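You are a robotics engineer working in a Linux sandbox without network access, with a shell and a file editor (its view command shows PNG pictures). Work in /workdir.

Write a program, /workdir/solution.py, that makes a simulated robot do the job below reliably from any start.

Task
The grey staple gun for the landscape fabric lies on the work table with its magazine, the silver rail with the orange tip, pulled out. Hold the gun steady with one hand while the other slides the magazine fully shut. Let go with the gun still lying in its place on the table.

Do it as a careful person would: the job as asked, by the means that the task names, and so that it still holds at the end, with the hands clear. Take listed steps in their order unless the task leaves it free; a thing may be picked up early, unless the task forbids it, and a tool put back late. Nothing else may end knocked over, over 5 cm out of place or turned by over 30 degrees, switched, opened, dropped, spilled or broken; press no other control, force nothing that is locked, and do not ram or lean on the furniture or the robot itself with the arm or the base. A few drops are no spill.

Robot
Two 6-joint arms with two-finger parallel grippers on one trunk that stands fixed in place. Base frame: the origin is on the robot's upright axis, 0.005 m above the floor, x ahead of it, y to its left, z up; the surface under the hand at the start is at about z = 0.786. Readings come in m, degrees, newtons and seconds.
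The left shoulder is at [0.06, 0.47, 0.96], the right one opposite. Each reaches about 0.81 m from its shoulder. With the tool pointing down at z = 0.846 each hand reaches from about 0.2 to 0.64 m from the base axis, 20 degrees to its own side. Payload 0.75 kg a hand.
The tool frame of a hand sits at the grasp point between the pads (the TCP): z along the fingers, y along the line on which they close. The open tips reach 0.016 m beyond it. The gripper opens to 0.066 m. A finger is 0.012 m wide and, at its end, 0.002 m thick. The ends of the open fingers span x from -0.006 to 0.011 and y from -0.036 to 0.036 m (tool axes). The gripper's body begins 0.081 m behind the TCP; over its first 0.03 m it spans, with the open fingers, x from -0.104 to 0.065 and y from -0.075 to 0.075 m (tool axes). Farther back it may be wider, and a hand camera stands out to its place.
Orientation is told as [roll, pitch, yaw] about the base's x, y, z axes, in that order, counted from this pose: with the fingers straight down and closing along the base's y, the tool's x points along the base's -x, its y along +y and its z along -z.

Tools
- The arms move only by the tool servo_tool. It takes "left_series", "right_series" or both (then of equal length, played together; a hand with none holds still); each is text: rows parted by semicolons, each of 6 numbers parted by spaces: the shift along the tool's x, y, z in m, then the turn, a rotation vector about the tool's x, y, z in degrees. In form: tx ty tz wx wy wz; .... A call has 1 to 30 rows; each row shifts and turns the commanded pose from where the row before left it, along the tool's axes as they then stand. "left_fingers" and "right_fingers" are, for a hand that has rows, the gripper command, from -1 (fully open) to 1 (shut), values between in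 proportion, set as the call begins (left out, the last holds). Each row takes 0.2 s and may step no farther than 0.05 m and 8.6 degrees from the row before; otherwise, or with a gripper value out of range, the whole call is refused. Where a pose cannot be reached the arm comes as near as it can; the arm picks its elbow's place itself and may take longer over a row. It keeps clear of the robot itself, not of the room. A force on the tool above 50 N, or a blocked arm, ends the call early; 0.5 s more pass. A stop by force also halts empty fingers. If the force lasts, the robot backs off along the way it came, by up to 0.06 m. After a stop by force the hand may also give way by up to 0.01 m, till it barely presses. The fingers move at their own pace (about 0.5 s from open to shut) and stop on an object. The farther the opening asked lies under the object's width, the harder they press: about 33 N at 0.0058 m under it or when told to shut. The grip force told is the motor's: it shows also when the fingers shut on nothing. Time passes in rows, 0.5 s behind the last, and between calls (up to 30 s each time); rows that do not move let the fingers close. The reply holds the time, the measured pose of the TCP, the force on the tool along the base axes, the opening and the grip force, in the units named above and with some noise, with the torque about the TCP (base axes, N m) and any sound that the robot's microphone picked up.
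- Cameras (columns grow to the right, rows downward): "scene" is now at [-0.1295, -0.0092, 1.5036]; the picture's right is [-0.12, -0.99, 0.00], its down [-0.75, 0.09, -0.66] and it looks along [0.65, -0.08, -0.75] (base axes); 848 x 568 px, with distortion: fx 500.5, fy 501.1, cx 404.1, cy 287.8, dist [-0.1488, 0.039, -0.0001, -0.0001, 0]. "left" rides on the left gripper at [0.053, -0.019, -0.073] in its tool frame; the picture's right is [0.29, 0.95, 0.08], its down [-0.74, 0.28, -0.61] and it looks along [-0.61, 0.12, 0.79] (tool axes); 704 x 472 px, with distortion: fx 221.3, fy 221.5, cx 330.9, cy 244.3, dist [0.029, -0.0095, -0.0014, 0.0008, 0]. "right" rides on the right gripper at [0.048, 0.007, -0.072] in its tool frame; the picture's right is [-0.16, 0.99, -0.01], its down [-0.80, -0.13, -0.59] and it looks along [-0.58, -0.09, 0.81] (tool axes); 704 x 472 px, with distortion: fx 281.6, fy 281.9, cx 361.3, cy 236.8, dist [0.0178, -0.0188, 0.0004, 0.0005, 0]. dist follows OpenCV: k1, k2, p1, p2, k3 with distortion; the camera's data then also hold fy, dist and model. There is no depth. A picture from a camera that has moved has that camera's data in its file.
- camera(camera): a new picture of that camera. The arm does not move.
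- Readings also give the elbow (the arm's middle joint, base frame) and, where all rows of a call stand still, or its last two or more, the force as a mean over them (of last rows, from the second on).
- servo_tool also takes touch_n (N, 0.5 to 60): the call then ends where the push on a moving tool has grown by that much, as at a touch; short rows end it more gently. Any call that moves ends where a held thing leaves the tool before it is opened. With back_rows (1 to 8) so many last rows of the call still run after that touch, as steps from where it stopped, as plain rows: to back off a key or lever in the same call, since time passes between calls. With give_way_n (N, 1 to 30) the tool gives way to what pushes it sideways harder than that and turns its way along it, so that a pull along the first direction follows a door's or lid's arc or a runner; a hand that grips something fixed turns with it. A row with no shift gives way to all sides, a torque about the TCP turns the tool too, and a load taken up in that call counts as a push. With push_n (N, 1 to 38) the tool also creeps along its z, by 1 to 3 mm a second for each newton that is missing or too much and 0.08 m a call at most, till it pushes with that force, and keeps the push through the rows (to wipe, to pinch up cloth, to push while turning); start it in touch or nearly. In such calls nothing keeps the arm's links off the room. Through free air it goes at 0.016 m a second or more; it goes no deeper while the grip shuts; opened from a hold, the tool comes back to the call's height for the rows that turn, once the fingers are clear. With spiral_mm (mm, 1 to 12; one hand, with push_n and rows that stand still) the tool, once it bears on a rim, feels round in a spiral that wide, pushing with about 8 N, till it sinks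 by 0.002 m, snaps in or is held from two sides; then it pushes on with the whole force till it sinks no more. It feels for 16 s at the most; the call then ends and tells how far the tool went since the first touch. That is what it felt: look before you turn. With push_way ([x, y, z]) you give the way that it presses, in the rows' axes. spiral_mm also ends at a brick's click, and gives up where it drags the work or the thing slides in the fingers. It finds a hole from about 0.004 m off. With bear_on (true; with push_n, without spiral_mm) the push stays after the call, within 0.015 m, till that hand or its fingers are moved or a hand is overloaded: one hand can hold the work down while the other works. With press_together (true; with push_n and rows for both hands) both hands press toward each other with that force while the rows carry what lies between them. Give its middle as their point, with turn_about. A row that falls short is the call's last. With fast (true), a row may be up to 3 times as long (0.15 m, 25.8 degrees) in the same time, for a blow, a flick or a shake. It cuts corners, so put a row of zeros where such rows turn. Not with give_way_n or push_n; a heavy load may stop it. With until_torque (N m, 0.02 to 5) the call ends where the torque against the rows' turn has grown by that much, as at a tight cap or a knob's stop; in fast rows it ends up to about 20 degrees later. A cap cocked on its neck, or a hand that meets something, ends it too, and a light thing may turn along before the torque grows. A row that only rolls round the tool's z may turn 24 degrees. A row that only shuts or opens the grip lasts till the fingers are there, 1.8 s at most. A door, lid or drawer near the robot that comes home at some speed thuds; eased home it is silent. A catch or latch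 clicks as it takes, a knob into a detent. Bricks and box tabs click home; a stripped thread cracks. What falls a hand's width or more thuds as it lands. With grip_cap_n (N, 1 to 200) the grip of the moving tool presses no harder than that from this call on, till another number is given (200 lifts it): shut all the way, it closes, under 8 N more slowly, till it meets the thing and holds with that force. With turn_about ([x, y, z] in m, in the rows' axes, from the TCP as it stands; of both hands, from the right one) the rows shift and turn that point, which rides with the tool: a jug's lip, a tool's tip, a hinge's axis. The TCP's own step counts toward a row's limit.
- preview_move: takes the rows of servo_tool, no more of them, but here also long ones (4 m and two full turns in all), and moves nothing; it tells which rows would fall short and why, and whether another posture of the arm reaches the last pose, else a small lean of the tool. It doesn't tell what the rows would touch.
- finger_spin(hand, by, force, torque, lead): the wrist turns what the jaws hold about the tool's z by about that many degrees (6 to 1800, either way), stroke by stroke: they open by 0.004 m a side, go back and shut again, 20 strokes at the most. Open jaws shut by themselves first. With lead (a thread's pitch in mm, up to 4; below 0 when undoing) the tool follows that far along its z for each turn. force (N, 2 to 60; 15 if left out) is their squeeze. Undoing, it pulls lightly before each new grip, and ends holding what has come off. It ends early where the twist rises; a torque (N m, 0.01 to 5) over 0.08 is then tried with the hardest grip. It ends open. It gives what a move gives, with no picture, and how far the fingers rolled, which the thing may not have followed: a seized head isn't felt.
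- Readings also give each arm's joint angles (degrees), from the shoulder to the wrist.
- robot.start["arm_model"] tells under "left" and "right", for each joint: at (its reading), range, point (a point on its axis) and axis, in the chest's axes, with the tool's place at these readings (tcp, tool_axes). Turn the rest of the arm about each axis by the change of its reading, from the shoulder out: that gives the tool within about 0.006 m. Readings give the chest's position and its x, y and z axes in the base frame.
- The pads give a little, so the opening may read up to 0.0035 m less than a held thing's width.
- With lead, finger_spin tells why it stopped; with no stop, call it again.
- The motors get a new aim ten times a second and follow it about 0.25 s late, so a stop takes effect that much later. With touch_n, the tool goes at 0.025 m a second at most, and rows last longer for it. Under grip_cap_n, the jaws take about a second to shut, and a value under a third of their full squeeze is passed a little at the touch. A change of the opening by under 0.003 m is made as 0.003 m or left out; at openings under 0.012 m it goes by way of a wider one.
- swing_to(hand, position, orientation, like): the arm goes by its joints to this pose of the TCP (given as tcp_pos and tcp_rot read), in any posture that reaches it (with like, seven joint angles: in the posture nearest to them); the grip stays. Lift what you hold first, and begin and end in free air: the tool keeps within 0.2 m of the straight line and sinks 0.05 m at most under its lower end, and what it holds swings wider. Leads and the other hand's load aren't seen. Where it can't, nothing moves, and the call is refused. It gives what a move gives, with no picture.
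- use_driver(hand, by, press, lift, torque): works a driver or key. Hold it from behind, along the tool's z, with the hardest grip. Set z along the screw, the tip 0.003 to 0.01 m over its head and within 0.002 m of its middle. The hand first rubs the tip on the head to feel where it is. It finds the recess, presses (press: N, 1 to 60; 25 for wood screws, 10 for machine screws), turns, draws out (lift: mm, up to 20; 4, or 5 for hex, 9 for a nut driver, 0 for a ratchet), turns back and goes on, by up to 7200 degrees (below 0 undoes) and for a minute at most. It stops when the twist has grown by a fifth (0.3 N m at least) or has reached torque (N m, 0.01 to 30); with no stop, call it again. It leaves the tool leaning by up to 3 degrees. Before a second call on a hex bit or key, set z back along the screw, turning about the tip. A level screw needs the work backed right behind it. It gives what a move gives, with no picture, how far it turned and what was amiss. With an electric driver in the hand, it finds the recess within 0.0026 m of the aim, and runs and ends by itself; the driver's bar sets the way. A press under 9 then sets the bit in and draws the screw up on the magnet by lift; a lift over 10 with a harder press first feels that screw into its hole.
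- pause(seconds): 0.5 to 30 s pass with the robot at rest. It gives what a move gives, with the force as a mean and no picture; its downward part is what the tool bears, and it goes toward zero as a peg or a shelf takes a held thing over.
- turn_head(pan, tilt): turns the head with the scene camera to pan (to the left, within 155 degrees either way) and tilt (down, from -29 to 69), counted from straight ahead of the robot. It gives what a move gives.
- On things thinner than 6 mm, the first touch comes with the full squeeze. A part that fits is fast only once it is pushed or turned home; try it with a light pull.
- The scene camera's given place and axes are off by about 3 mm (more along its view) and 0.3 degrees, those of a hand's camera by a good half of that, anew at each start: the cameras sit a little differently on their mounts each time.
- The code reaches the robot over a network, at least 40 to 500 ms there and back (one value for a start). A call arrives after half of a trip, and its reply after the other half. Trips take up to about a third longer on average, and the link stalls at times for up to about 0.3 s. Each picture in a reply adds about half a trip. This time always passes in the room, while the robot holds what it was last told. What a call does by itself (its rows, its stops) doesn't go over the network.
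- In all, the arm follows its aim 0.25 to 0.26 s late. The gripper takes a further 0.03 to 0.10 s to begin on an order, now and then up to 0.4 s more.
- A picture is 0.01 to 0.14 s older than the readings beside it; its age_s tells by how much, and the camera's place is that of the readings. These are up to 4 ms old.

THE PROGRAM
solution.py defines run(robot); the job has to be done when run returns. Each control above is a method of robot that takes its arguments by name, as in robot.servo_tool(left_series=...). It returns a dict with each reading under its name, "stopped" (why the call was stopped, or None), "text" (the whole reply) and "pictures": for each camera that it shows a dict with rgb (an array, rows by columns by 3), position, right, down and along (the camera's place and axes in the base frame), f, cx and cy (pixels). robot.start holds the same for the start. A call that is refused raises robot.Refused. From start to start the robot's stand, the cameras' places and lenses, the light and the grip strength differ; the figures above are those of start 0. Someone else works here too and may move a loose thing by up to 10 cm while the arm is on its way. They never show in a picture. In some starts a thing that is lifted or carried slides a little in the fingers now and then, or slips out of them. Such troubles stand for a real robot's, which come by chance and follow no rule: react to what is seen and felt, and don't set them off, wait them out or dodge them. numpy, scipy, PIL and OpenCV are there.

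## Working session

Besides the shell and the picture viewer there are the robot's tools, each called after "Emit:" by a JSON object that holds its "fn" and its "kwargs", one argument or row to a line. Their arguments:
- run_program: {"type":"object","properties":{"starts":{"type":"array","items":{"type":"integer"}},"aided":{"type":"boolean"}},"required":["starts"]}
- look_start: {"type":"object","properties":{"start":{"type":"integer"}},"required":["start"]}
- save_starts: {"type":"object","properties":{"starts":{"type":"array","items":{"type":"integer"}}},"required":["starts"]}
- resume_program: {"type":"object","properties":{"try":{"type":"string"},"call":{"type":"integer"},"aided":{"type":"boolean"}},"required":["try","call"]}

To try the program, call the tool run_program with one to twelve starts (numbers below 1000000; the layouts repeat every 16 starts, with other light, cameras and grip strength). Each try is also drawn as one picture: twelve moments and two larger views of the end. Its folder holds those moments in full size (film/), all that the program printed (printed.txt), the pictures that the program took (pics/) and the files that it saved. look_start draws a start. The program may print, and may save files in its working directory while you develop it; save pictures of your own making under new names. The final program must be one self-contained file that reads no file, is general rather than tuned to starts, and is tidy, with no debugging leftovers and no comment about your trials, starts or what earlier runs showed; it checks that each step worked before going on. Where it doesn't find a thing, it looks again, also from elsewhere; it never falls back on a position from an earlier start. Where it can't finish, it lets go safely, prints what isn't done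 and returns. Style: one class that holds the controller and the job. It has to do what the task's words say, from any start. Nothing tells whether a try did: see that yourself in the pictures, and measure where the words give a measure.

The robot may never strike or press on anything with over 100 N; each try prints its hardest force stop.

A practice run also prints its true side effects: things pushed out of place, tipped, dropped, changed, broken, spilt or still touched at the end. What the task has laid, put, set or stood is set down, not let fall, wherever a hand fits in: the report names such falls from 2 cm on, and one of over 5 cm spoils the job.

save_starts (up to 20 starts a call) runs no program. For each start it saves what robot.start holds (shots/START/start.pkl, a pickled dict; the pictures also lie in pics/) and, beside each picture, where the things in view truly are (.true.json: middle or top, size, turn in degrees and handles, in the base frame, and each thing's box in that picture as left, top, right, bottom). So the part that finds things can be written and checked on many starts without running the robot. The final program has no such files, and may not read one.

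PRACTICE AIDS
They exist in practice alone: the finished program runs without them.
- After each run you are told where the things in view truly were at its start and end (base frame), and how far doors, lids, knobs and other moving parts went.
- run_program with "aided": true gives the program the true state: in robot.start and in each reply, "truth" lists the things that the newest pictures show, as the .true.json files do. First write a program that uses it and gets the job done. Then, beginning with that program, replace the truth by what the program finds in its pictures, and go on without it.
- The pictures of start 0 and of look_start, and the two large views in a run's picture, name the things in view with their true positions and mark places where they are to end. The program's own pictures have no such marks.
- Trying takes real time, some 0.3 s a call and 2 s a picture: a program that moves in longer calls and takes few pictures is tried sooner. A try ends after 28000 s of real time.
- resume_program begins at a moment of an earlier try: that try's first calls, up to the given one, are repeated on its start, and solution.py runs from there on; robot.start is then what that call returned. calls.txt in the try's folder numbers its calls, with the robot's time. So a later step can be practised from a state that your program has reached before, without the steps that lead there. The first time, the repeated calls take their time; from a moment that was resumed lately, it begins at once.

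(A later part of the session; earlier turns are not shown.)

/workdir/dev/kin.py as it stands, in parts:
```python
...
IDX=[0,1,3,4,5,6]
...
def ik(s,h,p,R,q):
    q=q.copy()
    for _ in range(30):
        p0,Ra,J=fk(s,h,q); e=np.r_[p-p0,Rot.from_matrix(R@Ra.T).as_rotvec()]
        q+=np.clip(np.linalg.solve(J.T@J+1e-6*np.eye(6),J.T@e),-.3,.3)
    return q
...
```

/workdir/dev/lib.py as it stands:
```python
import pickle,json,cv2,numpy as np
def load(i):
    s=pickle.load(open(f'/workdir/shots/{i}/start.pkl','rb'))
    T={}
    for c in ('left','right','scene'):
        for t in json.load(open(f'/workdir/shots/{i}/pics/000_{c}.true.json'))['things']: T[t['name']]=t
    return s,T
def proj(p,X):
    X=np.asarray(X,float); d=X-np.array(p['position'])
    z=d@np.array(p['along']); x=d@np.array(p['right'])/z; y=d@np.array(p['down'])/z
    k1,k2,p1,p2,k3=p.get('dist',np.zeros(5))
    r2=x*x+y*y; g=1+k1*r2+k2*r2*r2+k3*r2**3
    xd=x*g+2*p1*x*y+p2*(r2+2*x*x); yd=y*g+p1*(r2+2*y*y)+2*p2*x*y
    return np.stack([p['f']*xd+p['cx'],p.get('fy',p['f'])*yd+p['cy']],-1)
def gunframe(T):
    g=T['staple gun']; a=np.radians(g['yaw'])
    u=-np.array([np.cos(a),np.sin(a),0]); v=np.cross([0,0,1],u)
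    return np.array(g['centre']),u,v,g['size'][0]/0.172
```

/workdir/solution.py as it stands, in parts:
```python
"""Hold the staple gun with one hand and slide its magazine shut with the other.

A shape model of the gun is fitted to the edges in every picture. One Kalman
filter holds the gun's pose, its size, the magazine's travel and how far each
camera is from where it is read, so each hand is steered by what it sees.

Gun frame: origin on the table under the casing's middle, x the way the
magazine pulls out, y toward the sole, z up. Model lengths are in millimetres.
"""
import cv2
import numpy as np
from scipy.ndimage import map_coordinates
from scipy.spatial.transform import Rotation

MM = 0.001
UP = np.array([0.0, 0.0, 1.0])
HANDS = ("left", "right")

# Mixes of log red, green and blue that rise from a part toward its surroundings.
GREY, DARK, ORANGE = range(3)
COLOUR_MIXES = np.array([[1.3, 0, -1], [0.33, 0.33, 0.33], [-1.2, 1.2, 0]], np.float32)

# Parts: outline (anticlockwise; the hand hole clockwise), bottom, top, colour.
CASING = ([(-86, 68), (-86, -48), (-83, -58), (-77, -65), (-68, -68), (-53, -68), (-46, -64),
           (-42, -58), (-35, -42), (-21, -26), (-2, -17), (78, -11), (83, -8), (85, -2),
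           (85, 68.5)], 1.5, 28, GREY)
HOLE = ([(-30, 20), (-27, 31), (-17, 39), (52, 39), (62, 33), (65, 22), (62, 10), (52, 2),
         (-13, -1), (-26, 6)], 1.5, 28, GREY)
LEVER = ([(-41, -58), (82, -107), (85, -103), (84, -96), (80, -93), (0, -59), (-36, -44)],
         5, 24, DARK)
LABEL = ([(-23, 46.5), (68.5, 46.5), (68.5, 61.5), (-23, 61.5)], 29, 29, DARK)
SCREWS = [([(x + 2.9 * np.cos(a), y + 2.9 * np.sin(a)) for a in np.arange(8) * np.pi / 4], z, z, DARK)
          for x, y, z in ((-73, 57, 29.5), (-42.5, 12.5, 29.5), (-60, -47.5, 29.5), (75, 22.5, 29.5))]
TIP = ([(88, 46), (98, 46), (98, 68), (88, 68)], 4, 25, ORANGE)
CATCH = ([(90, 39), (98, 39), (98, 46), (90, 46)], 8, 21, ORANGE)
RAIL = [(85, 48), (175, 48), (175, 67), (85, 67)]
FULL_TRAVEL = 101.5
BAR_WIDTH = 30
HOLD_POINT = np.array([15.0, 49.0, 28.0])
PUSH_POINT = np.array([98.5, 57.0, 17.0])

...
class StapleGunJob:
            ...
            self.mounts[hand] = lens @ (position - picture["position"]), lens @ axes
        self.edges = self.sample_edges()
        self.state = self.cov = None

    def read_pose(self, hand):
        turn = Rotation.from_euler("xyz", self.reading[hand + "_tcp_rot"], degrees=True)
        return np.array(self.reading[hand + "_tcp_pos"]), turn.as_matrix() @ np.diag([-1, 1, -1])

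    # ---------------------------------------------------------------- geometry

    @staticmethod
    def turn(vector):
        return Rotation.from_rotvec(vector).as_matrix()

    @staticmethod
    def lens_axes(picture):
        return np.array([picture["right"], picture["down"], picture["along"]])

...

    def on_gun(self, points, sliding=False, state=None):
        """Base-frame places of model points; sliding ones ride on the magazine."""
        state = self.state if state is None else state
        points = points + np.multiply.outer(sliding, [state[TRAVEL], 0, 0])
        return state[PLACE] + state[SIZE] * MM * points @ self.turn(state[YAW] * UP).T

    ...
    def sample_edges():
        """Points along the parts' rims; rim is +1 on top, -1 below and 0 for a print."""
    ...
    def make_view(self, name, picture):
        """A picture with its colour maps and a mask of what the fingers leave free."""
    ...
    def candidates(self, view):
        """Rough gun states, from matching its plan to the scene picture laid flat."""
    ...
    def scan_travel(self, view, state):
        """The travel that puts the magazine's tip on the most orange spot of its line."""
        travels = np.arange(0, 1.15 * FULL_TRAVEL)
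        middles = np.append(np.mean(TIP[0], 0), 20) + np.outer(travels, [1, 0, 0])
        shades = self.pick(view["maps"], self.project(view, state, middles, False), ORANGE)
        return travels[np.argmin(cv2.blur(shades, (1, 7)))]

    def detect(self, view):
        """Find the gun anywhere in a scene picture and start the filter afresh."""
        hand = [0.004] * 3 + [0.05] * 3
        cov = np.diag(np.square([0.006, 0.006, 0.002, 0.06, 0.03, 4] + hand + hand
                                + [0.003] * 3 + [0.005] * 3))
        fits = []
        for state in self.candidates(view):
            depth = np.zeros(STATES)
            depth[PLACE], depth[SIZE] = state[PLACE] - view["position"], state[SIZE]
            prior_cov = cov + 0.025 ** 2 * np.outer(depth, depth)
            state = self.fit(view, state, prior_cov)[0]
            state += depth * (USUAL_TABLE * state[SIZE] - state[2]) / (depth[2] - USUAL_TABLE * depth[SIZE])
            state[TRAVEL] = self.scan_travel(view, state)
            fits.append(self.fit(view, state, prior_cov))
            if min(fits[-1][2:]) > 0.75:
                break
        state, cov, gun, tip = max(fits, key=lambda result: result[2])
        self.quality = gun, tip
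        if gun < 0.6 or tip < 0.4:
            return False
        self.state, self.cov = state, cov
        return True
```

```bash
cd /workdir && cat > dev/reach.py <<'E'
import sys; sys.path[:0]=['dev','.']
from lib import *
from kin import *
np.set_printoptions(precision=0,suppress=True,linewidth=200)
def axes(u,sgn,back,side):
    z=np.array([0,0,1.]); x=sgn*u; A=np.column_stack([x,np.cross(-z,x),-z])
    return Rot.from_rotvec(u*np.radians(side)).as_matrix()@A@Rot.from_rotvec([0,np.radians(back),0]).as_matrix()
def show(s,h,p,R):
    q=np.radians(s[h+'_joint angles'])[IDX]; q[5]+=1.5; q=ik(s,h,p,R,q); sh=np.array([.06,.47 if h=='left' else -.47,.96])
    return '%.3f %s'%(np.linalg.norm(p-.2*R[:,2]-sh),np.degrees(q)[2:])
for i,d in ((1,(0,0)),(1,(.07,.07)),(15,(0,0)),(15,(.07,.07)),(7,(0,0)),(7,(-.03,-.09)),(0,(0,0)),(0,(.07,-.07))):
    s,T=load(i); c,u,v,k=gunframe(T); c=c+[*d,0]; print(i,d)
    for b,sd in((35,0),(35,15),(35,30),(40,35)):
        R=axes(u,-1,b,sd); print('   R',b,sd,*[show(s,'right',c+k*((.0985+e)*u+.057*v)+[0,0,hz]-R@[.011,0,.016],R) for e,hz in((0,0),(.11,0),(.16,.08))])
    for b,sd in((15,18),(30,22)):
        R=axes(u,1,b,sd); print('   L',b,sd,*[show(s,'left',c+k*(.015*u+.049*v)+[0,0,.014+hz],R) for hz in(0,.1)])
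E
python3 dev/reach.py
```

```text
1 (0, 0)
   R 35 0 0.577 [ 47.  26.  57. 131.] 0.491 [ 83.  36.  47. 110.] 0.482 [ 86.  34.  58. 111.]
   R 35 15 0.549 [ 61.  15.  39. 130.] 0.458 [ 93.  31.  30. 107.] 0.448 [ 96.  29.  41. 107.]
   R 35 30 0.523 [ 72.  -5.  24. 142.] 0.427 [102.  22.  11. 109.] 0.413 [105.  21.  23. 107.]
   R 40 35 0.506 [ 78.  -5.  12. 139.] 0.410 [106.  90.   6.  37.] 0.393 [110.  45.  15.  80.]
   L 15 18 0.483 [ 86.   7.  46. 112.] 0.519 [ 73.   6.  62. 114.]
   L 30 22 0.452 [95. 35. 35. 83.] 0.486 [85. 26. 50. 95.]
1 (0.07, 0.07)
   R 35 0 0.674 [ 18.  12.  85. 143.] 0.587 [ 40.  28.  63. 125.] 0.572 [ 50.  29.  68. 123.]
   R 35 15 0.646 [ 16.   9.  64. 136.] 0.555 [ 59.  21.  43. 120.] 0.538 [ 66.  22.  50. 117.]
   R 35 30 0.621 [  6.  -1.  62. 137.] 0.524 [ 71.   9.  24. 123.] 0.504 [ 79.  13.  31. 116.]
   R 40 35 0.604 [ 21.  -1.  40. 134.] 0.508 [ 77.  23.  14. 105.] 0.485 [ 85.  25.  21. 101.]
   L 15 18 0.508 [77. 12. 51. 98.] 0.543 [ 64.  10.  67. 102.]
   L 30 22 0.486 [84. 37. 45. 73.] 0.518 [74. 30. 58. 85.]
15 (0, 0)
   R 35 0 0.539 [ 66.  38.  41. 110.] 0.469 [90. 50. 37. 88.] 0.447 [96. 44. 45. 91.]
   R 35 15 0.509 [ 77.  35.  22. 105.] 0.435 [99. 65. 20. 66.] 0.409 [106.  51.  27.  78.]
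   R 35 30 0.484 [ 85.  25.   3. 108.] 0.405 [108.  63.  -0.  63.] 0.374 [115.  90.  12.  33.]
   R 40 35 0.471 [ 89. -22.  -8. 152.] 0.394 [113.  72.  -2.  51.] 0.360 [118. 124.  18.  -5.]
   L 15 18 0.404 [108.  -6.  20. 139.] 0.419 [104.  -4.  35. 136.]
   L 30 22 0.367 [117.  97.   9.  32.] 0.377 [114.  31.  18.  99.]
15 (0.07, 0.07)
   R 35 0 0.638 [  4.  21.  84. 142.] 0.568 [ 52.  36.  51. 108.] 0.543 [ 64.  36.  55. 106.]
   R 35 15 0.607 [-11.  14.  65. 131.] 0.534 [68. 37. 30. 98.] 0.507 [78. 36. 36. 97.]
   R 35 30 0.581 [ 44.   6.  25. 127.] 0.504 [79. 48. 11. 79.] 0.472 [89. 43. 16. 82.]
   R 40 35 0.568 [ 52.  18.  13. 111.] 0.492 [ 83. 107.  11.  17.] 0.458 [93. 83. 14. 38.]
   L 15 18 0.417 [104.   9.  22. 112.] 0.432 [100.   6.  37. 116.]
   L 30 22 0.389 [111.  76.  18.  41.] 0.399 [109.  42.  27.  77.]
7 (0, 0)
   R 35 0 0.464 [91. 50. 31. 97.] 0.394 [110.  63.  31.  73.] 0.373 [115.  51.  40.  83.]
   R 35 15 0.436 [99. 60. 13. 81.] 0.360 [118.  95.  17.  36.] 0.336 [124.  63.  23.  64.]
   R 35 30 0.412 [105.   7.  -8. 129.] 0.331 [126.  65.   4.  62.] 0.300 [132. 121.  13.   2.]
   R 40 35 0.399 [109.  -1. -18. 133.] 0.320 [127. 162.  31. -39.] 0.285 [135. 140.  22. -22.]
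   L 15 18 0.409 [106. -15.  22. 156.] 0.424 [102.  -9.  37. 149.]
   L 30 22 0.367 [115.  22.   2. 114.] 0.378 [114.  12.  16. 125.]
7 (-0.03, -0.09)
   R 35 0 0.379 [114.  68.  28.  72.] 0.320 [127.  72.  32.  52.] 0.308 [130.  53.  43.  69.]
   R 35 15 0.348 [121. 107.  15.  29.] 0.282 [136. 110.  24.  11.] 0.267 [139.  70.  29.  46.]
   R 35 30 0.322 [127.  -6. -20. 139.] 0.249 [143. 155.  31. -36.] 0.226 [147. 115.  22.  -3.]
   R 40 35 0.310 [130.  -8. -32. 136.] 0.240 [144. 155.  43. -43.] 0.213 [150. 127.  32. -21.]
   L 15 18 0.471 [ 89. -18.  32. 166.] 0.484 [ 85. -13.  45. 160.]
   L 30 22 0.425 [102. -28.   7. 173.] 0.434 [100.  -9.  21. 154.]
0 (0, 0)
   R 35 0 0.441 [98. 51. 34. 91.] 0.378 [114.  58.  36.  71.] 0.368 [116.  47.  47.  80.]
   R 35 15 0.409 [106.  64.  16.  72.] 0.340 [123.  84.  22.  40.] 0.327 [126.  57.  31.  63.]
   R 35 30 0.381 [113. -23.  -9. 154.] 0.306 [131. 141.  21. -21.] 0.287 [135.  92.  19.  23.]
   R 40 35 0.368 [116. -16. -20. 143.] 0.295 [133. 147.  31. -32.] 0.272 [138. 114.  25.  -4.]
   L 15 18 0.535 [ 67.  -2.  42. 134.] 0.551 [ 60.  -2.  56. 133.]
   L 30 22 0.497 [ 81.  25.  23. 105.] 0.510 [ 77.  16.  35. 115.]
0 (0.07, -0.07)
   R 35 0 0.470 [89. 47. 43. 86.] 0.428 [101.  49.  47.  71.] 0.426 [102.  42.  58.  76.]
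   R 35 15 0.432 [100.  59.  26.  67.] 0.385 [112.  66.  32.  47.] 0.382 [113.  51.  42.  59.]
   R 35 30 0.398 [109. 108.  14.  12.] 0.347 [121. 106.  25.   1.] 0.339 [123.  75.  30.  29.]
   R 40 35 0.386 [112. 130.  22. -14.] 0.338 [123. 118.  33. -15.] 0.328 [126.  90.  34.   9.]
   L 15 18 0.633 [ 13.  -1.  66. 131.] 0.647 [  1.  -1.  84. 131.]
   L 30 22 0.596 [ 32.  14.  46. 118.] 0.606 [ 18.  11.  63. 123.]
```

```bash
cd /workdir && python3 - <<'E'
s=open('solution.py').read()
vis=s[s.index("    # ---------------------------------------------------------------- geometry"):s.index("    def detect(self, view):")]
head='''"""Hold the staple gun with one hand and slide its magazine shut with the other.

A shape model of the gun is fitted to the edges in every picture. One Kalman
filter holds the gun's pose, its size, the magazine's travel and how far each
camera is from where it is read, so each hand is steered by what it sees.

Gun frame: origin on the table under the casing's middle, x the way the
magazine pulls out, y toward the sole, z up. Model lengths are in millimetres.
"""
import cv2
import numpy as np
from scipy.ndimage import map_coordinates
from scipy.spatial.transform import Rotation

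MM = 0.001
UP = np.array([0.0, 0.0, 1.0])
LEVEL = np.array([1.0, 1.0, 0.0])
HANDS = ("left", "right")

# Mixes of log red, green and blue that rise from a part toward its surroundings.
GREY, DARK, ORANGE = range(3)
COLOUR_MIXES = np.array([[1.3, 0, -1], [0.33, 0.33, 0.33], [-1.2, 1.2, 0]], np.float32)

# Parts: outline (anticlockwise; the hand hole clockwise), bottom, top, colour.
CASING = ([(-86.5, 69), (-86.5, -48), (-83.5, -58), (-77, -64.5), (-68, -67), (-53, -67),
           (-46, -64), (-42, -58), (-35, -42), (-20.5, -26), (-2, -17), (77.5, -12),
           (83, -7.5), (84.5, -2), (86, 69.5)], 3, 27, GREY)
HOLE = ([(-30.5, 20), (-28, 32), (-17.5, 38.5), (54, 38.5), (62.5, 34), (66.5, 22), (62, 9.5),
         (52.5, 4.5), (-13.5, 1), (-27, 5.5)], 3, 27, GREY)
LEVER = ([(-40, -55.5), (82.5, -107), (86, -103.5), (84, -95.5), (-36, -43)], 3, 23, DARK)
LABEL = ([(-23, 45.2), (68.7, 45.2), (68.7, 60.5), (-23, 60.5)], 29.3, 29.3, DARK)
SCREWS = [([(x + 3.3 * np.cos(a), y + 3.3 * np.sin(a)) for a in np.arange(8) * np.pi / 4],
           29.3, 29.3, DARK) for x, y in ((-73, 56), (-42, 11.3), (-59.7, -48.3), (75, 21))]
TIP = ([(87, 46), (97.6, 46), (97.6, 68), (87, 68)], 3.7, 25.3, ORANGE)
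CATCH = ([(88.3, 39.4), (98.4, 39.4), (98.4, 46), (88.3, 46)], 8, 22.5, ORANGE)
RAIL = [(85, 48), (175, 48), (175, 67), (85, 67)]
FULL_TRAVEL = 101.5
SHUT_TRAVEL = 3.0
BAR_WIDTH = 31.0
HOLD_POINT = np.array([20.0, 54.0, 14.0])
PUSH_POINT = np.array([98.0, 57.0, 17.0])

# Layout of the filter's state; a camera's error is a shift and a rotation vector.
PLACE, YAW, SIZE, TRAVEL = slice(0, 3), 3, 4, 5
ERROR = {"left": slice(6, 12), "right": slice(12, 18), "scene": slice(18, 24)}
STATES = 24
# Table height that goes with size 1. It seeds the search; the cameras then measure it.
USUAL_TABLE = 0.79

# Tool frame, in metres: sections (x from, x to, thickness, z) through a finger,
# the spot between the finger ends, and their corner on the camera's side.
FINGER = [(-0.007, 0.011, 0.002, 0.016), (-0.020, 0.021, 0.016, -0.024),
          (-0.020, 0.026, 0.032, -0.036), (-0.020, 0.030, 0.036, -0.066)]
BETWEEN_TIPS = np.array([0.002, 0.0, 0.016])
TIP_CORNER = np.array([0.011, 0.0, 0.016])
FULL_OPENING = 0.066

# Leans in degrees (away from the other hand, across the gun); later ones reach farther.
# The holder's lean across keeps its outer finger off the rail, which lies bare in the sole.
HOLD_LEANS = [(15, 18), (22, 20), (30, 22), (36, 25)]
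PUSH_LEANS = [(35, 0), (35, 8), (35, 16), (35, 24), (36, 30), (40, 35)]


class Setback(Exception):
    """A step did not work out."""


class StapleGunJob:
    def __init__(self, robot):
        self.robot = robot
        self.reading = robot.start
        self.aim = {hand: self.read_pose(hand) for hand in HANDS}
        self.home = dict(self.aim)
        self.mounts = {}
        for hand, (position, axes) in self.aim.items():
            picture = robot.start["pictures"][hand]
            lens = self.lens_axes(picture)
            self.mounts[hand] = lens @ (position - picture["position"]), lens @ axes
        self.edges = self.sample_edges()
        self.state = self.cov = None
        self.holder = self.pusher = None
        self.rest = self.hold_pose = self.hold_aim = None
        self.lowered = False

'''
tail='''    def detect(self, picture):
        """Find the gun anywhere in a scene picture and start the filter afresh."""
        view = self.make_view("scene", picture)
        hand, scene = [0.006] * 3 + [0.05] * 3, [0.003] * 3 + [0.005] * 3
        spread = np.diag(np.square([0.006, 0.006, 0.002, 0.06, 0.03, 4] + hand + hand + scene))
        for state in self.candidates(view):
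            state = self.fit(view, state, spread)[0]
            # One picture cannot tell a near, small gun from a far, large one.
            depth = np.zeros(STATES)
            depth[PLACE], depth[SIZE] = state[PLACE] - view["position"], state[SIZE]
            table = USUAL_TABLE * state[SIZE]
            state += depth * (table - state[2]) / (depth[2] - table)
            state[TRAVEL] = self.scan_travel(view, state)
            state, cov, gun, tip = self.fit(view, state, spread + 0.02 ** 2 * np.outer(depth, depth))
            if gun > 0.65 and tip > 0.5:
                self.state, self.cov = state, cov
                return True
        return False

    def take(self, camera):
        return self.robot.camera(camera=camera)["pictures"][camera]

    def loosened(self, shift, turn, travel=0.0):
        """The covariance after the gun may have slid, turned about its bar or been shut a bit."""
        ways = np.zeros((4, STATES))
        ways[0, 0] = ways[1, 1] = shift
        ways[2, PLACE] = turn * np.cross(UP, self.state[PLACE] - self.on_gun(HOLD_POINT))
        ways[2, YAW], ways[3, TRAVEL] = turn, travel
        return self.cov + ways.T @ ways

    def look(self, camera, gun=0.6, tip=0.0):
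        """Update the filter from a new picture, if it shows these shares of the edges."""
        view = self.make_view(camera, self.take(camera))
        for doubt in (1, 4):
            state, cov, gun_met, tip_met = self.fit(view, self.state, doubt * self.cov)
            if gun_met >= gun and tip_met >= tip:
                self.state, self.cov = state, cov
                return True
        return False

    def gun_drift(self, state):
        """How far the gun's ends lie from where they do in another state."""
        ends = np.array([(-86.0, 0, 0), (86.0, 54, 0)])
        gaps = (self.on_gun(ends) - self.on_gun(ends, state=state)) * LEVEL
        return np.linalg.norm(gaps, axis=1).max()

    def check_unmoved(self):
        view = self.make_view("scene", self.take("scene"))
        state, _, gun, _ = self.fit(view, self.state, self.loosened(0.01, 0.05))
        if gun < 0.55 or self.gun_drift(state) > 0.006:
            raise Setback("the gun is no longer where it was seen")

    # ------------------------------------------------------------------ motion

    def read_pose(self, hand):
        turn = Rotation.from_euler("xyz", self.reading[hand + "_tcp_rot"], degrees=True)
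        return np.array(self.reading[hand + "_tcp_pos"]), turn.as_matrix() @ np.diag([-1, 1, -1])

    def true_pose(self, hand):
        """The reading, corrected by what the hand's camera has seen."""
        position, axes = self.read_pose(hand)
        error = self.state[ERROR[hand]]
        return position + error[:3], self.turn(error[3:]) @ axes

    def spot(self, hand):
        """Where the working spot of a hand's fingers is."""
        position, axes = self.true_pose(hand)
        return position + axes @ (BETWEEN_TIPS if hand == self.holder else TIP_CORNER)

    def shifted(self, hand, shift):
        return self.aim[hand][0] + shift, self.aim[hand][1]

    def steered(self, hand, goal, axes=None):
        """The aim that brings the working spot to goal if the arm trails as it does now."""
        position, now = self.true_pose(hand)
        axes = now if axes is None else axes
        tcp = goal - axes @ now.T @ (self.spot(hand) - position)
        return self.aim[hand][0] + tcp - position, self.aim[hand][1] @ now.T @ axes

    def move(self, aims, pace=0.025, openings=None, still=0):
        """Take the hands straight to their aims, pace metres a row; False if cut short."""
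        shifts = {hand: aims[hand][0] - self.aim[hand][0] for hand in aims}
        turns = {hand: Rotation.from_matrix(self.aim[hand][1].T @ aims[hand][1]).as_rotvec()
                 for hand in aims}
        count = min(28, 1 + int(max(max(np.linalg.norm(shifts[hand]) / pace,
                                        np.linalg.norm(turns[hand]) / 0.12) for hand in aims)))
        order = {hand + "_fingers": float(np.clip(1 - 2 * opening / FULL_OPENING, -1, 1))
                 for hand, opening in (openings or {}).items()}
        for hand in aims:
            shift, turn = shifts[hand] / count, turns[hand] / count
            rows = [[*(shift @ self.aim[hand][1] @ self.turn(turn * i)), *np.degrees(turn)]
                    for i in range(count)] + [[0] * 6] * still
            order[hand + "_series"] = ";".join(" ".join(f"{x:.5f}" for x in row) for row in rows)
        self.reading = self.robot.servo_tool(**order)
        whole = not self.reading["stopped"] and "out of reach" not in self.reading["text"]
        self.aim.update(aims if whole else {hand: self.read_pose(hand) for hand in aims})
        if self.cov is not None:
            for hand in aims:
                change = np.linalg.norm(shifts[hand]) + 0.1 * np.linalg.norm(turns[hand])
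                drift = [0.0005 + 0.015 * change] * 3 + [0.008 + 0.15 * change] * 3
                self.cov[ERROR[hand], ERROR[hand]] += np.diag(np.square(drift))
        return whole

    def stretch(self, hand, goal, axes):
        """The share of its full length that an arm needs to put its fingertips at goal."""
        model = self.robot.start["arm_model"][hand]
        shoulder, elbow, wrist = np.array(model["point"])[[1, 3, 5]]
        length = np.linalg.norm(elbow - shoulder) + np.linalg.norm(wrist - elbow)
        wanted = goal - axes @ (BETWEEN_TIPS + np.linalg.norm(model["tcp"] - wrist) * UP)
        return np.linalg.norm(wanted - self.robot.start["chest position"] - shoulder) / length

    def working_axes(self, hand, point, leans):
        """Tool axes that close across the gun, camera inward, leaning no more than reach needs."""
        along = self.gun_axes()[:, 0]
        inward = along if hand == self.holder else -along
        upright = np.column_stack([inward, np.cross(inward, UP), -UP])
        for away, across in np.radians(leans):
            axes = self.turn(across * along) @ upright @ self.turn([0, away, 0])
            if self.stretch(hand, self.on_gun(point), axes) < 0.86:
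                break
        return axes

    # --------------------------------------------------------------------- job

    def find_gun(self):
        """Look for the gun, if need be with the hands drawn aside and the head turned."""
        if self.detect(self.take("scene")):
            return
        for stage, pan in ((1, 0), (2, 0), (3, 25), (3, -25)):
            self.move({hand: (self.home[hand][0] + stage * np.array([-0.03, 0.07 * side, 0.01]),
                              self.home[hand][1]) for hand, side in zip(HANDS, (1, -1))})
            self.robot.turn_head(pan=pan, tilt=52)
            if self.detect(self.take("scene")):
                return
        raise Setback("the staple gun with its orange tip was not found")

    def bar_opening(self):
        return BAR_WIDTH * MM * self.state[SIZE] + 0.021

    def hover(self):
        """Bring one hand over the bar beside the hand hole and the other behind the tip."""
        along = self.gun_axes()[:, 0]
        self.holder, self.pusher = HANDS if along[1] < 0 else HANDS[::-1]
        goals = {self.holder: (self.on_gun(HOLD_POINT) + 0.1 * UP,
                               self.working_axes(self.holder, HOLD_POINT, HOLD_LEANS)),
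                 self.pusher: (self.on_gun(PUSH_POINT, True) + 0.05 * along + 0.085 * UP,
                               self.working_axes(self.pusher, PUSH_POINT, PUSH_LEANS))}
        self.move({hand: self.steered(hand, *goal) for hand, goal in goals.items()},
                  openings={self.holder: self.bar_opening(), self.pusher: 0})
        self.check_unmoved()
        if not self.look(self.holder):
            raise Setback("the holding hand does not see the gun")
        self.look(self.pusher, gun=0, tip=0.6)

    def take_hold(self):
        """Lower one finger into the hand hole, the other beside the sole, and grip the bar."""
        hand = self.holder
        self.lowered = True
        axes = self.working_axes(hand, HOLD_POINT, HOLD_LEANS)
        for height in (0.065, 0.042, 0.034, 0.031, 0.029):
            goal = self.on_gun(HOLD_POINT) + height * UP
            self.move({hand: self.steered(hand, goal, axes if height > 0.04 else None)}, 0.015)
            self.check_unmoved()
            if not self.look(hand):
                raise Setback("the holding hand lost sight of the gun")
            miss = (self.spot(hand) - self.on_gun(HOLD_POINT)) @ self.gun_axes()
            if np.all(abs(miss) < [0.006, 0.003, 0.04]):
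                break
        else:
            raise Setback("the holding hand does not get over the bar")
        self.rest = self.state.copy()
        for _ in range(3):
            self.move({hand: self.steered(hand, self.on_gun(HOLD_POINT))}, 0.008)
            self.cov = self.loosened(0.001, 0.005)
            seen = self.look(hand)
            miss = (self.spot(hand) - self.on_gun(HOLD_POINT)) @ self.gun_axes()
            if not seen or np.any(abs(miss) > [0.015, 0.009, 0.012]):
                raise Setback("the fingers did not come down astride the bar")
            if miss[2] < 0.0025:
                break
        self.move({hand: self.aim[hand]}, openings={hand: 0}, still=2)
        self.cov = self.loosened(0.003, 0.03)
        width = self.reading[hand + "_opening"] / (BAR_WIDTH * MM * self.state[SIZE])
        if not (0.8 < width < 1.4 and self.reading[hand + "_finger_force"] > 5 and self.look(hand)):
            raise Setback("the fingers did not close on the bar")
        self.hold_pose, self.hold_aim = self.read_pose(hand), self.aim[hand]

    def braced(self):
        """The holder's aim that takes back what it has given way in the table's plane."""
        position, axes = self.read_pose(self.holder)
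        twist = Rotation.from_matrix(self.hold_pose[1] @ axes.T).as_rotvec() * UP
        return (self.aim[self.holder][0] + 0.8 * (self.hold_pose[0] - position) * LEVEL,
                self.turn(0.8 * twist) @ self.aim[self.holder][1])

    def tip_miss(self):
        """The pushing fingers' place from the middle of the orange tip's end, in gun axes."""
        return (self.spot(self.pusher) - self.on_gun(PUSH_POINT, True)) @ self.gun_axes()

    def approach_tip(self):
        """Glide down to just behind the orange tip, with the fingers shut."""
        hand = self.pusher
        axes = self.working_axes(hand, PUSH_POINT, PUSH_LEANS)
        for gap, height in ((0.04, 0.04), (0.027, 0.016), (0.016, 0.004), (0.008, 0), (0.005, 0),
                            (0.003, 0)):
            goal = self.on_gun(PUSH_POINT, True) + self.gun_axes() @ [gap, 0, height]
            self.move({hand: self.steered(hand, goal, axes if height > 0.01 else None)}, 0.012,
                      openings={hand: 0})
            if not self.look(hand, gun=0, tip=0.5):
                raise Setback("the pushing hand does not see the orange tip")
            if np.all(abs(self.tip_miss()) < [0.012, 0.003, 0.003]):
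                return

    def push_home(self):
        """Slide the magazine in by short steps till it is seen to be in and goes no farther."""
        hand = self.pusher
        line = self.on_gun(PUSH_POINT)
        trail = self.aim[hand][0] - self.read_pose(hand)[0]
        stalls = 0
        for _ in range(40):
            along, across, _ = self.gun_axes().T
            before, miss, scale = self.state[TRAVEL], self.tip_miss(), MM * self.state[SIZE]
            stride = np.clip((before - 28) * scale + miss[0], 0.006, 0.018)
            tip = self.on_gun(PUSH_POINT, True)
            straighten = np.clip((line - tip) @ across, -0.003, 0.003)
            goal = tip + (miss[0] - stride) * along + straighten * across
            whole = self.move({hand: self.steered(hand, goal), self.holder: self.braced()}, 0.005)
            self.state[TRAVEL] = max(0, before + min(0, self.tip_miss()[0]) / scale)
            self.cov = self.loosened(0.0015, 0.015, 3)
            seen = self.look(hand, gun=0, tip=0.4)
            stalls = stalls + 1 if miss[0] < 0.004 and before - self.state[TRAVEL] < 1.2 else 0
            load = np.linalg.norm(self.aim[hand][0] - self.read_pose(hand)[0] - trail)
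            slipping = (np.any(abs(self.tip_miss()[1:]) > 0.01)
                        or self.reading[self.holder + "_opening"] < 0.7 * BAR_WIDTH * scale)
            done = stalls >= (1 if self.state[TRAVEL] < SHUT_TRAVEL else 5)
            if done or slipping or load > 0.06 or not (whole and seen):
                break
        unloaded = self.read_pose(hand)[0], self.aim[hand][1]
        self.move({hand: unloaded, self.holder: self.hold_aim}, 0.006)

    def shut_magazine(self):
        """Push, draw back and see whether the latch has taken; a spring opens it if not."""
        for _ in range(2):
            self.approach_tip()
            self.push_home()
            self.move({self.pusher: self.shifted(self.pusher, self.gun_axes() @ [0.03, 0, 0.02])}, 0.008)
            self.move({self.pusher: self.shifted(self.pusher, self.gun_axes() @ [0.02, 0, 0.04])})
            if self.is_shut():
                return
        raise Setback("the magazine did not latch")

    def is_shut(self):
        """Measure the magazine's travel anew, in the first camera that shows gun and tip."""
        self.cov = self.loosened(0.002, 0.02)
        for camera in (self.pusher, "scene", self.holder):
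            view = self.make_view(camera, self.take(camera))
            prior = self.state.copy()
            prior[TRAVEL] = self.scan_travel(view, self.fit(view, prior, self.cov)[0])
            state, cov, gun, tip = self.fit(view, prior, self.loosened(0, 0, 4))
            if gun > 0.55 and tip > 0.6:
                self.state, self.cov = state, cov
                return state[TRAVEL] < SHUT_TRAVEL
        raise Setback("no camera shows whether the magazine is shut")

    def put_straight(self):
        """Slide the held gun back to where it lay, if the work has shifted it."""
        for _ in range(2):
            self.cov = self.loosened(0.005, 0.05)
            if not self.look("scene", gun=0.5) or self.gun_drift(self.rest) < 0.008:
                return
            back = self.turn((self.rest[YAW] - self.state[YAW]) * UP)
            arm = self.true_pose(self.holder)[0] - self.state[PLACE]
            shift = (self.rest[PLACE] - self.state[PLACE] + back @ arm - arm) * LEVEL
            position, axes = self.shifted(self.holder, shift)
            self.move({self.holder: (position, back @ axes)}, 0.004)

    def let_go(self):
        """Open the holding hand and lift both hands clear."""
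        if not self.lowered:
            return
        if self.hold_pose is not None:
            self.put_straight()
        self.move({self.holder: self.aim[self.holder]}, openings={self.holder: self.bar_opening()},
                  still=2)
        for hand in (self.holder, self.pusher):
            rise = self.state[2] + 0.13 - self.aim[hand][0][2]
            self.move({hand: self.shifted(hand, max(rise, 0) * UP)}, 0.015)
        self.lowered, self.hold_pose = False, None

    def run(self):
        trouble = None
        for _ in range(6):
            try:
                self.find_gun()
                if self.state[TRAVEL] >= SHUT_TRAVEL:
                    self.hover()
                    self.take_hold()
                    self.shut_magazine()
                    self.let_go()
                    if not self.is_shut():
                        raise Setback("the magazine opened again")
                print("The magazine is shut and the gun lies on the table.")
                return
            except (Setback, self.robot.Refused) as error:
                trouble = str(error)
                self.let_go()
        print(f"Not done: the magazine is not known to be shut; {trouble}.")


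def run(robot):
    StapleGunJob(robot).run()
'''
vis=vis.replace('''    def on_gun(self''','''    def gun_axes(self):
        return self.turn(self.state[YAW] * UP)

    def on_gun(self''')
open('dev/main.py','w').write(head+vis+tail)
E
cat > dev/dbg.py <<'E'


# ---- debug
import pickle
np.set_printoptions(precision=1,suppress=True,linewidth=200)
class Wrap:
    def __init__(s,r): s.r=r; s.start=r.start; s.Refused=r.Refused; s.log=[('start',{},r.start)]; s.T={}; s.up(r.start)
    def up(s,o):
        if o.get('pictures'): s.T.update({t['name']:t for t in o.get('truth',[])})
    def __getattr__(s,n):
        def f(**k):
            o=getattr(s.r,n)(**k); s.log.append((n,k,o)); s.up(o); return o
        return f
_out=[]
def P(*a): _out.append(' '.join(str(x) for x in a))
_oi=Setback.__init__
def _ni(s,m): P('SETBACK',m); print('SETBACK',m); _oi(s,m)
Setback.__init__=_ni
class Dbg(StapleGunJob):
    def fit(s,view,prior,cov):
        x,c,a,b=super().fit(view,prior,cov); e=x[ERROR[view['name']]]; T=s.robot.T; t=''
        if 'staple gun' in T and 'staple magazine' in T:
            g=T['staple gun'];k=g['size'][0]/.172; t='true %s %.0f k %.3f trav %.1f'%(np.array([*g['centre'][:2],g['foot_top_z'][0]])*1000,g['yaw'],k,T['staple magazine']['now']/k*1000)
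        P('   #%d fit'%(len(s.robot.log)-1),view['name'][0],'%.2f %.2f'%(a,b),x[:3]*1000,'%.1f k %.3f trav %.1f'%(np.degrees(x[3])-180,x[4],x[5]),'e',e[:3]*1000,np.degrees(e[3:]),t)
        return x,c,a,b
    def move(s,aims,*a,**k):
        import sys
        w=super().move(aims,*a,**k); o=['#%d %s t%.0f'%(len(s.robot.log)-1,sys._getframe(1).f_code.co_name,s.reading['time_s'])]
        if s.holder:
            G=s.gun_axes()
            for h in aims:
                m=(s.spot(h)-(s.on_gun(HOLD_POINT) if h==s.holder else s.on_gun(PUSH_POINT)))@G
                o+=['|',h[0],(m*1000).round(),'lag',((s.read_pose(h)[0]-s.aim[h][0])@G*1000).round(),'F',(s.reading[h+'_wrist_force']@G).round()]
                if h==s.holder: o+=['op',s.reading[h+'_opening']]
                s.fmax=max(getattr(s,'fmax',0),np.linalg.norm(s.reading[h+'_wrist_force']))
        ex={k:v for k,v in s.reading.items() if k not in s.robot.start and 'allow' not in k and 'mean' not in k and 'so far' not in k}
        if ex: print(o[0],ex)
        P(*o,ex or ''); return w
def run(robot):
    w=Wrap(robot); j=Dbg(w)
    try: j.run()
    finally:
        print('fmax %.0f'%j.fmax); open('dbg.txt','w').write('\n'.join(_out)); pickle.dump(w.log,open('log.pkl','wb'))
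E
cat dev/main.py dev/dbg.py > solution.py; python3 -c "import solution"
```

```text
(no output)
```

Emit:
{"fn": "run_program", "kwargs": {
  "starts": [1,6],
  "aided": true
}}

```text
start 1: the program ran to its end; ended at 80 s after 91 calls; force stops 0; side effects: none; picture: runs/005_start1/film.png
truly, at the start (base frame, m): staple gun middle [0.44, 0.166, 0.894], turned 83.0 degrees; staple magazine middle [0.489, 0.004, 0.894], slid to 0.1069 (shut 0.0, open 0.112); staple gun lever middle [0.359, 0.162, 0.894], turned to -0.0 degrees (shut 0.0, open 27.0); magazine catch middle [0.462, -0.049, 0.894], slid to -0.0 (shut 0.0, open 0.005); wasp spray can middle [0.655, 0.207, 1.01], turned 98.0 degrees; spray can cap middle [0.655, 0.207, 1.133], turned 98.0 degrees; sanding block middle [0.504, 0.525, 0.895], turned -97.0 degrees; staple strip middle [0.733, 0.338, 0.888], turned -102.0 degrees; staple box middle [0.743, 0.336, 0.888], turned -102.0 degrees; staple strip middle [0.753, 0.334, 0.888], turned -102.0 degrees
truly, at the end (base frame, m): staple gun middle [0.439, 0.174, 0.894], turned 83.0 degrees; staple magazine middle [0.5, 0.117, 0.894], slid to 0.0008 (shut 0.0, open 0.112); magazine catch middle [0.473, 0.064, 0.894], slid to -0.0 (shut 0.0, open 0.005); staple gun lever middle [0.358, 0.17, 0.894], turned to -0.0 degrees (shut 0.0, open 27.0); wasp spray can middle [0.655, 0.207, 1.01], turned 98.0 degrees; spray can cap middle [0.655, 0.207, 1.133], turned 98.0 degrees; staple strip middle [0.733, 0.338, 0.888], turned -102.0 degrees; staple box middle [0.743, 0.336, 0.888], turned -102.0 degrees; sanding block middle [0.504, 0.525, 0.895], turned -97.0 degrees
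truly, parts that move: staple magazine slides from 0 (shut) to 112 (open) mm: 106.9 at the start, 0.8 to 106.9 on the way, 0.8 at the end; staple gun lever turns from 0 (shut) to 27 (open) degrees: -0 at the start, -0 to -0 on the way, -0 at the end; magazine catch slides from 0 (shut) to 5 (open) mm: -0 at the start, -0 to -0 on the way, -0 at the end
#81 push_home t69 {'heard': 'thud'}
The magazine is shut and the gun lies on the table.
fmax 38

start 6: the program ran to its end; ended at 54 s after 65 calls; force stops 0; side effects: none; picture: runs/005_start6/film.png
truly, at the start (base frame, m): staple gun middle [0.368, 0.121, 0.803], turned 92.0 degrees; staple magazine middle [0.434, -0.023, 0.803], slid to 0.1021 (shut 0.0, open 0.102); magazine catch middle [0.417, -0.074, 0.803], slid to -0.0 (shut 0.0, open 0.005); staple gun lever middle [0.296, 0.107, 0.803], turned to -0.0 degrees (shut 0.0, open 27.0)
truly, at the end (base frame, m): staple gun middle [0.362, 0.128, 0.803], turned 90.0 degrees; staple magazine middle [0.423, 0.083, 0.803], slid to 0.0008 (shut 0.0, open 0.102); magazine catch middle [0.404, 0.032, 0.803], slid to -0.0 (shut 0.0, open 0.005); staple gun lever middle [0.289, 0.116, 0.803], turned to -0.0 degrees (shut 0.0, open 27.0); sanding block middle [0.378, 0.453, 0.804], turned -88.0 degrees; herb box middle [0.835, 0.207, 0.86], turned -87.0 degrees
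truly, parts that move: staple magazine slides from 0 (shut) to 102 (open) mm: 102.1 at the start, 0.8 to 102.1 on the way, 0.8 at the end; magazine catch slides from 0 (shut) to 5 (open) mm: -0 at the start, -0 to -0 on the way, -0 at the end; staple gun lever turns from 0 (shut) to 27 (open) degrees: -0 at the start, -0 to -0 on the way, -0 at the end
The magazine is shut and the gun lies on the table.
fmax 38
```

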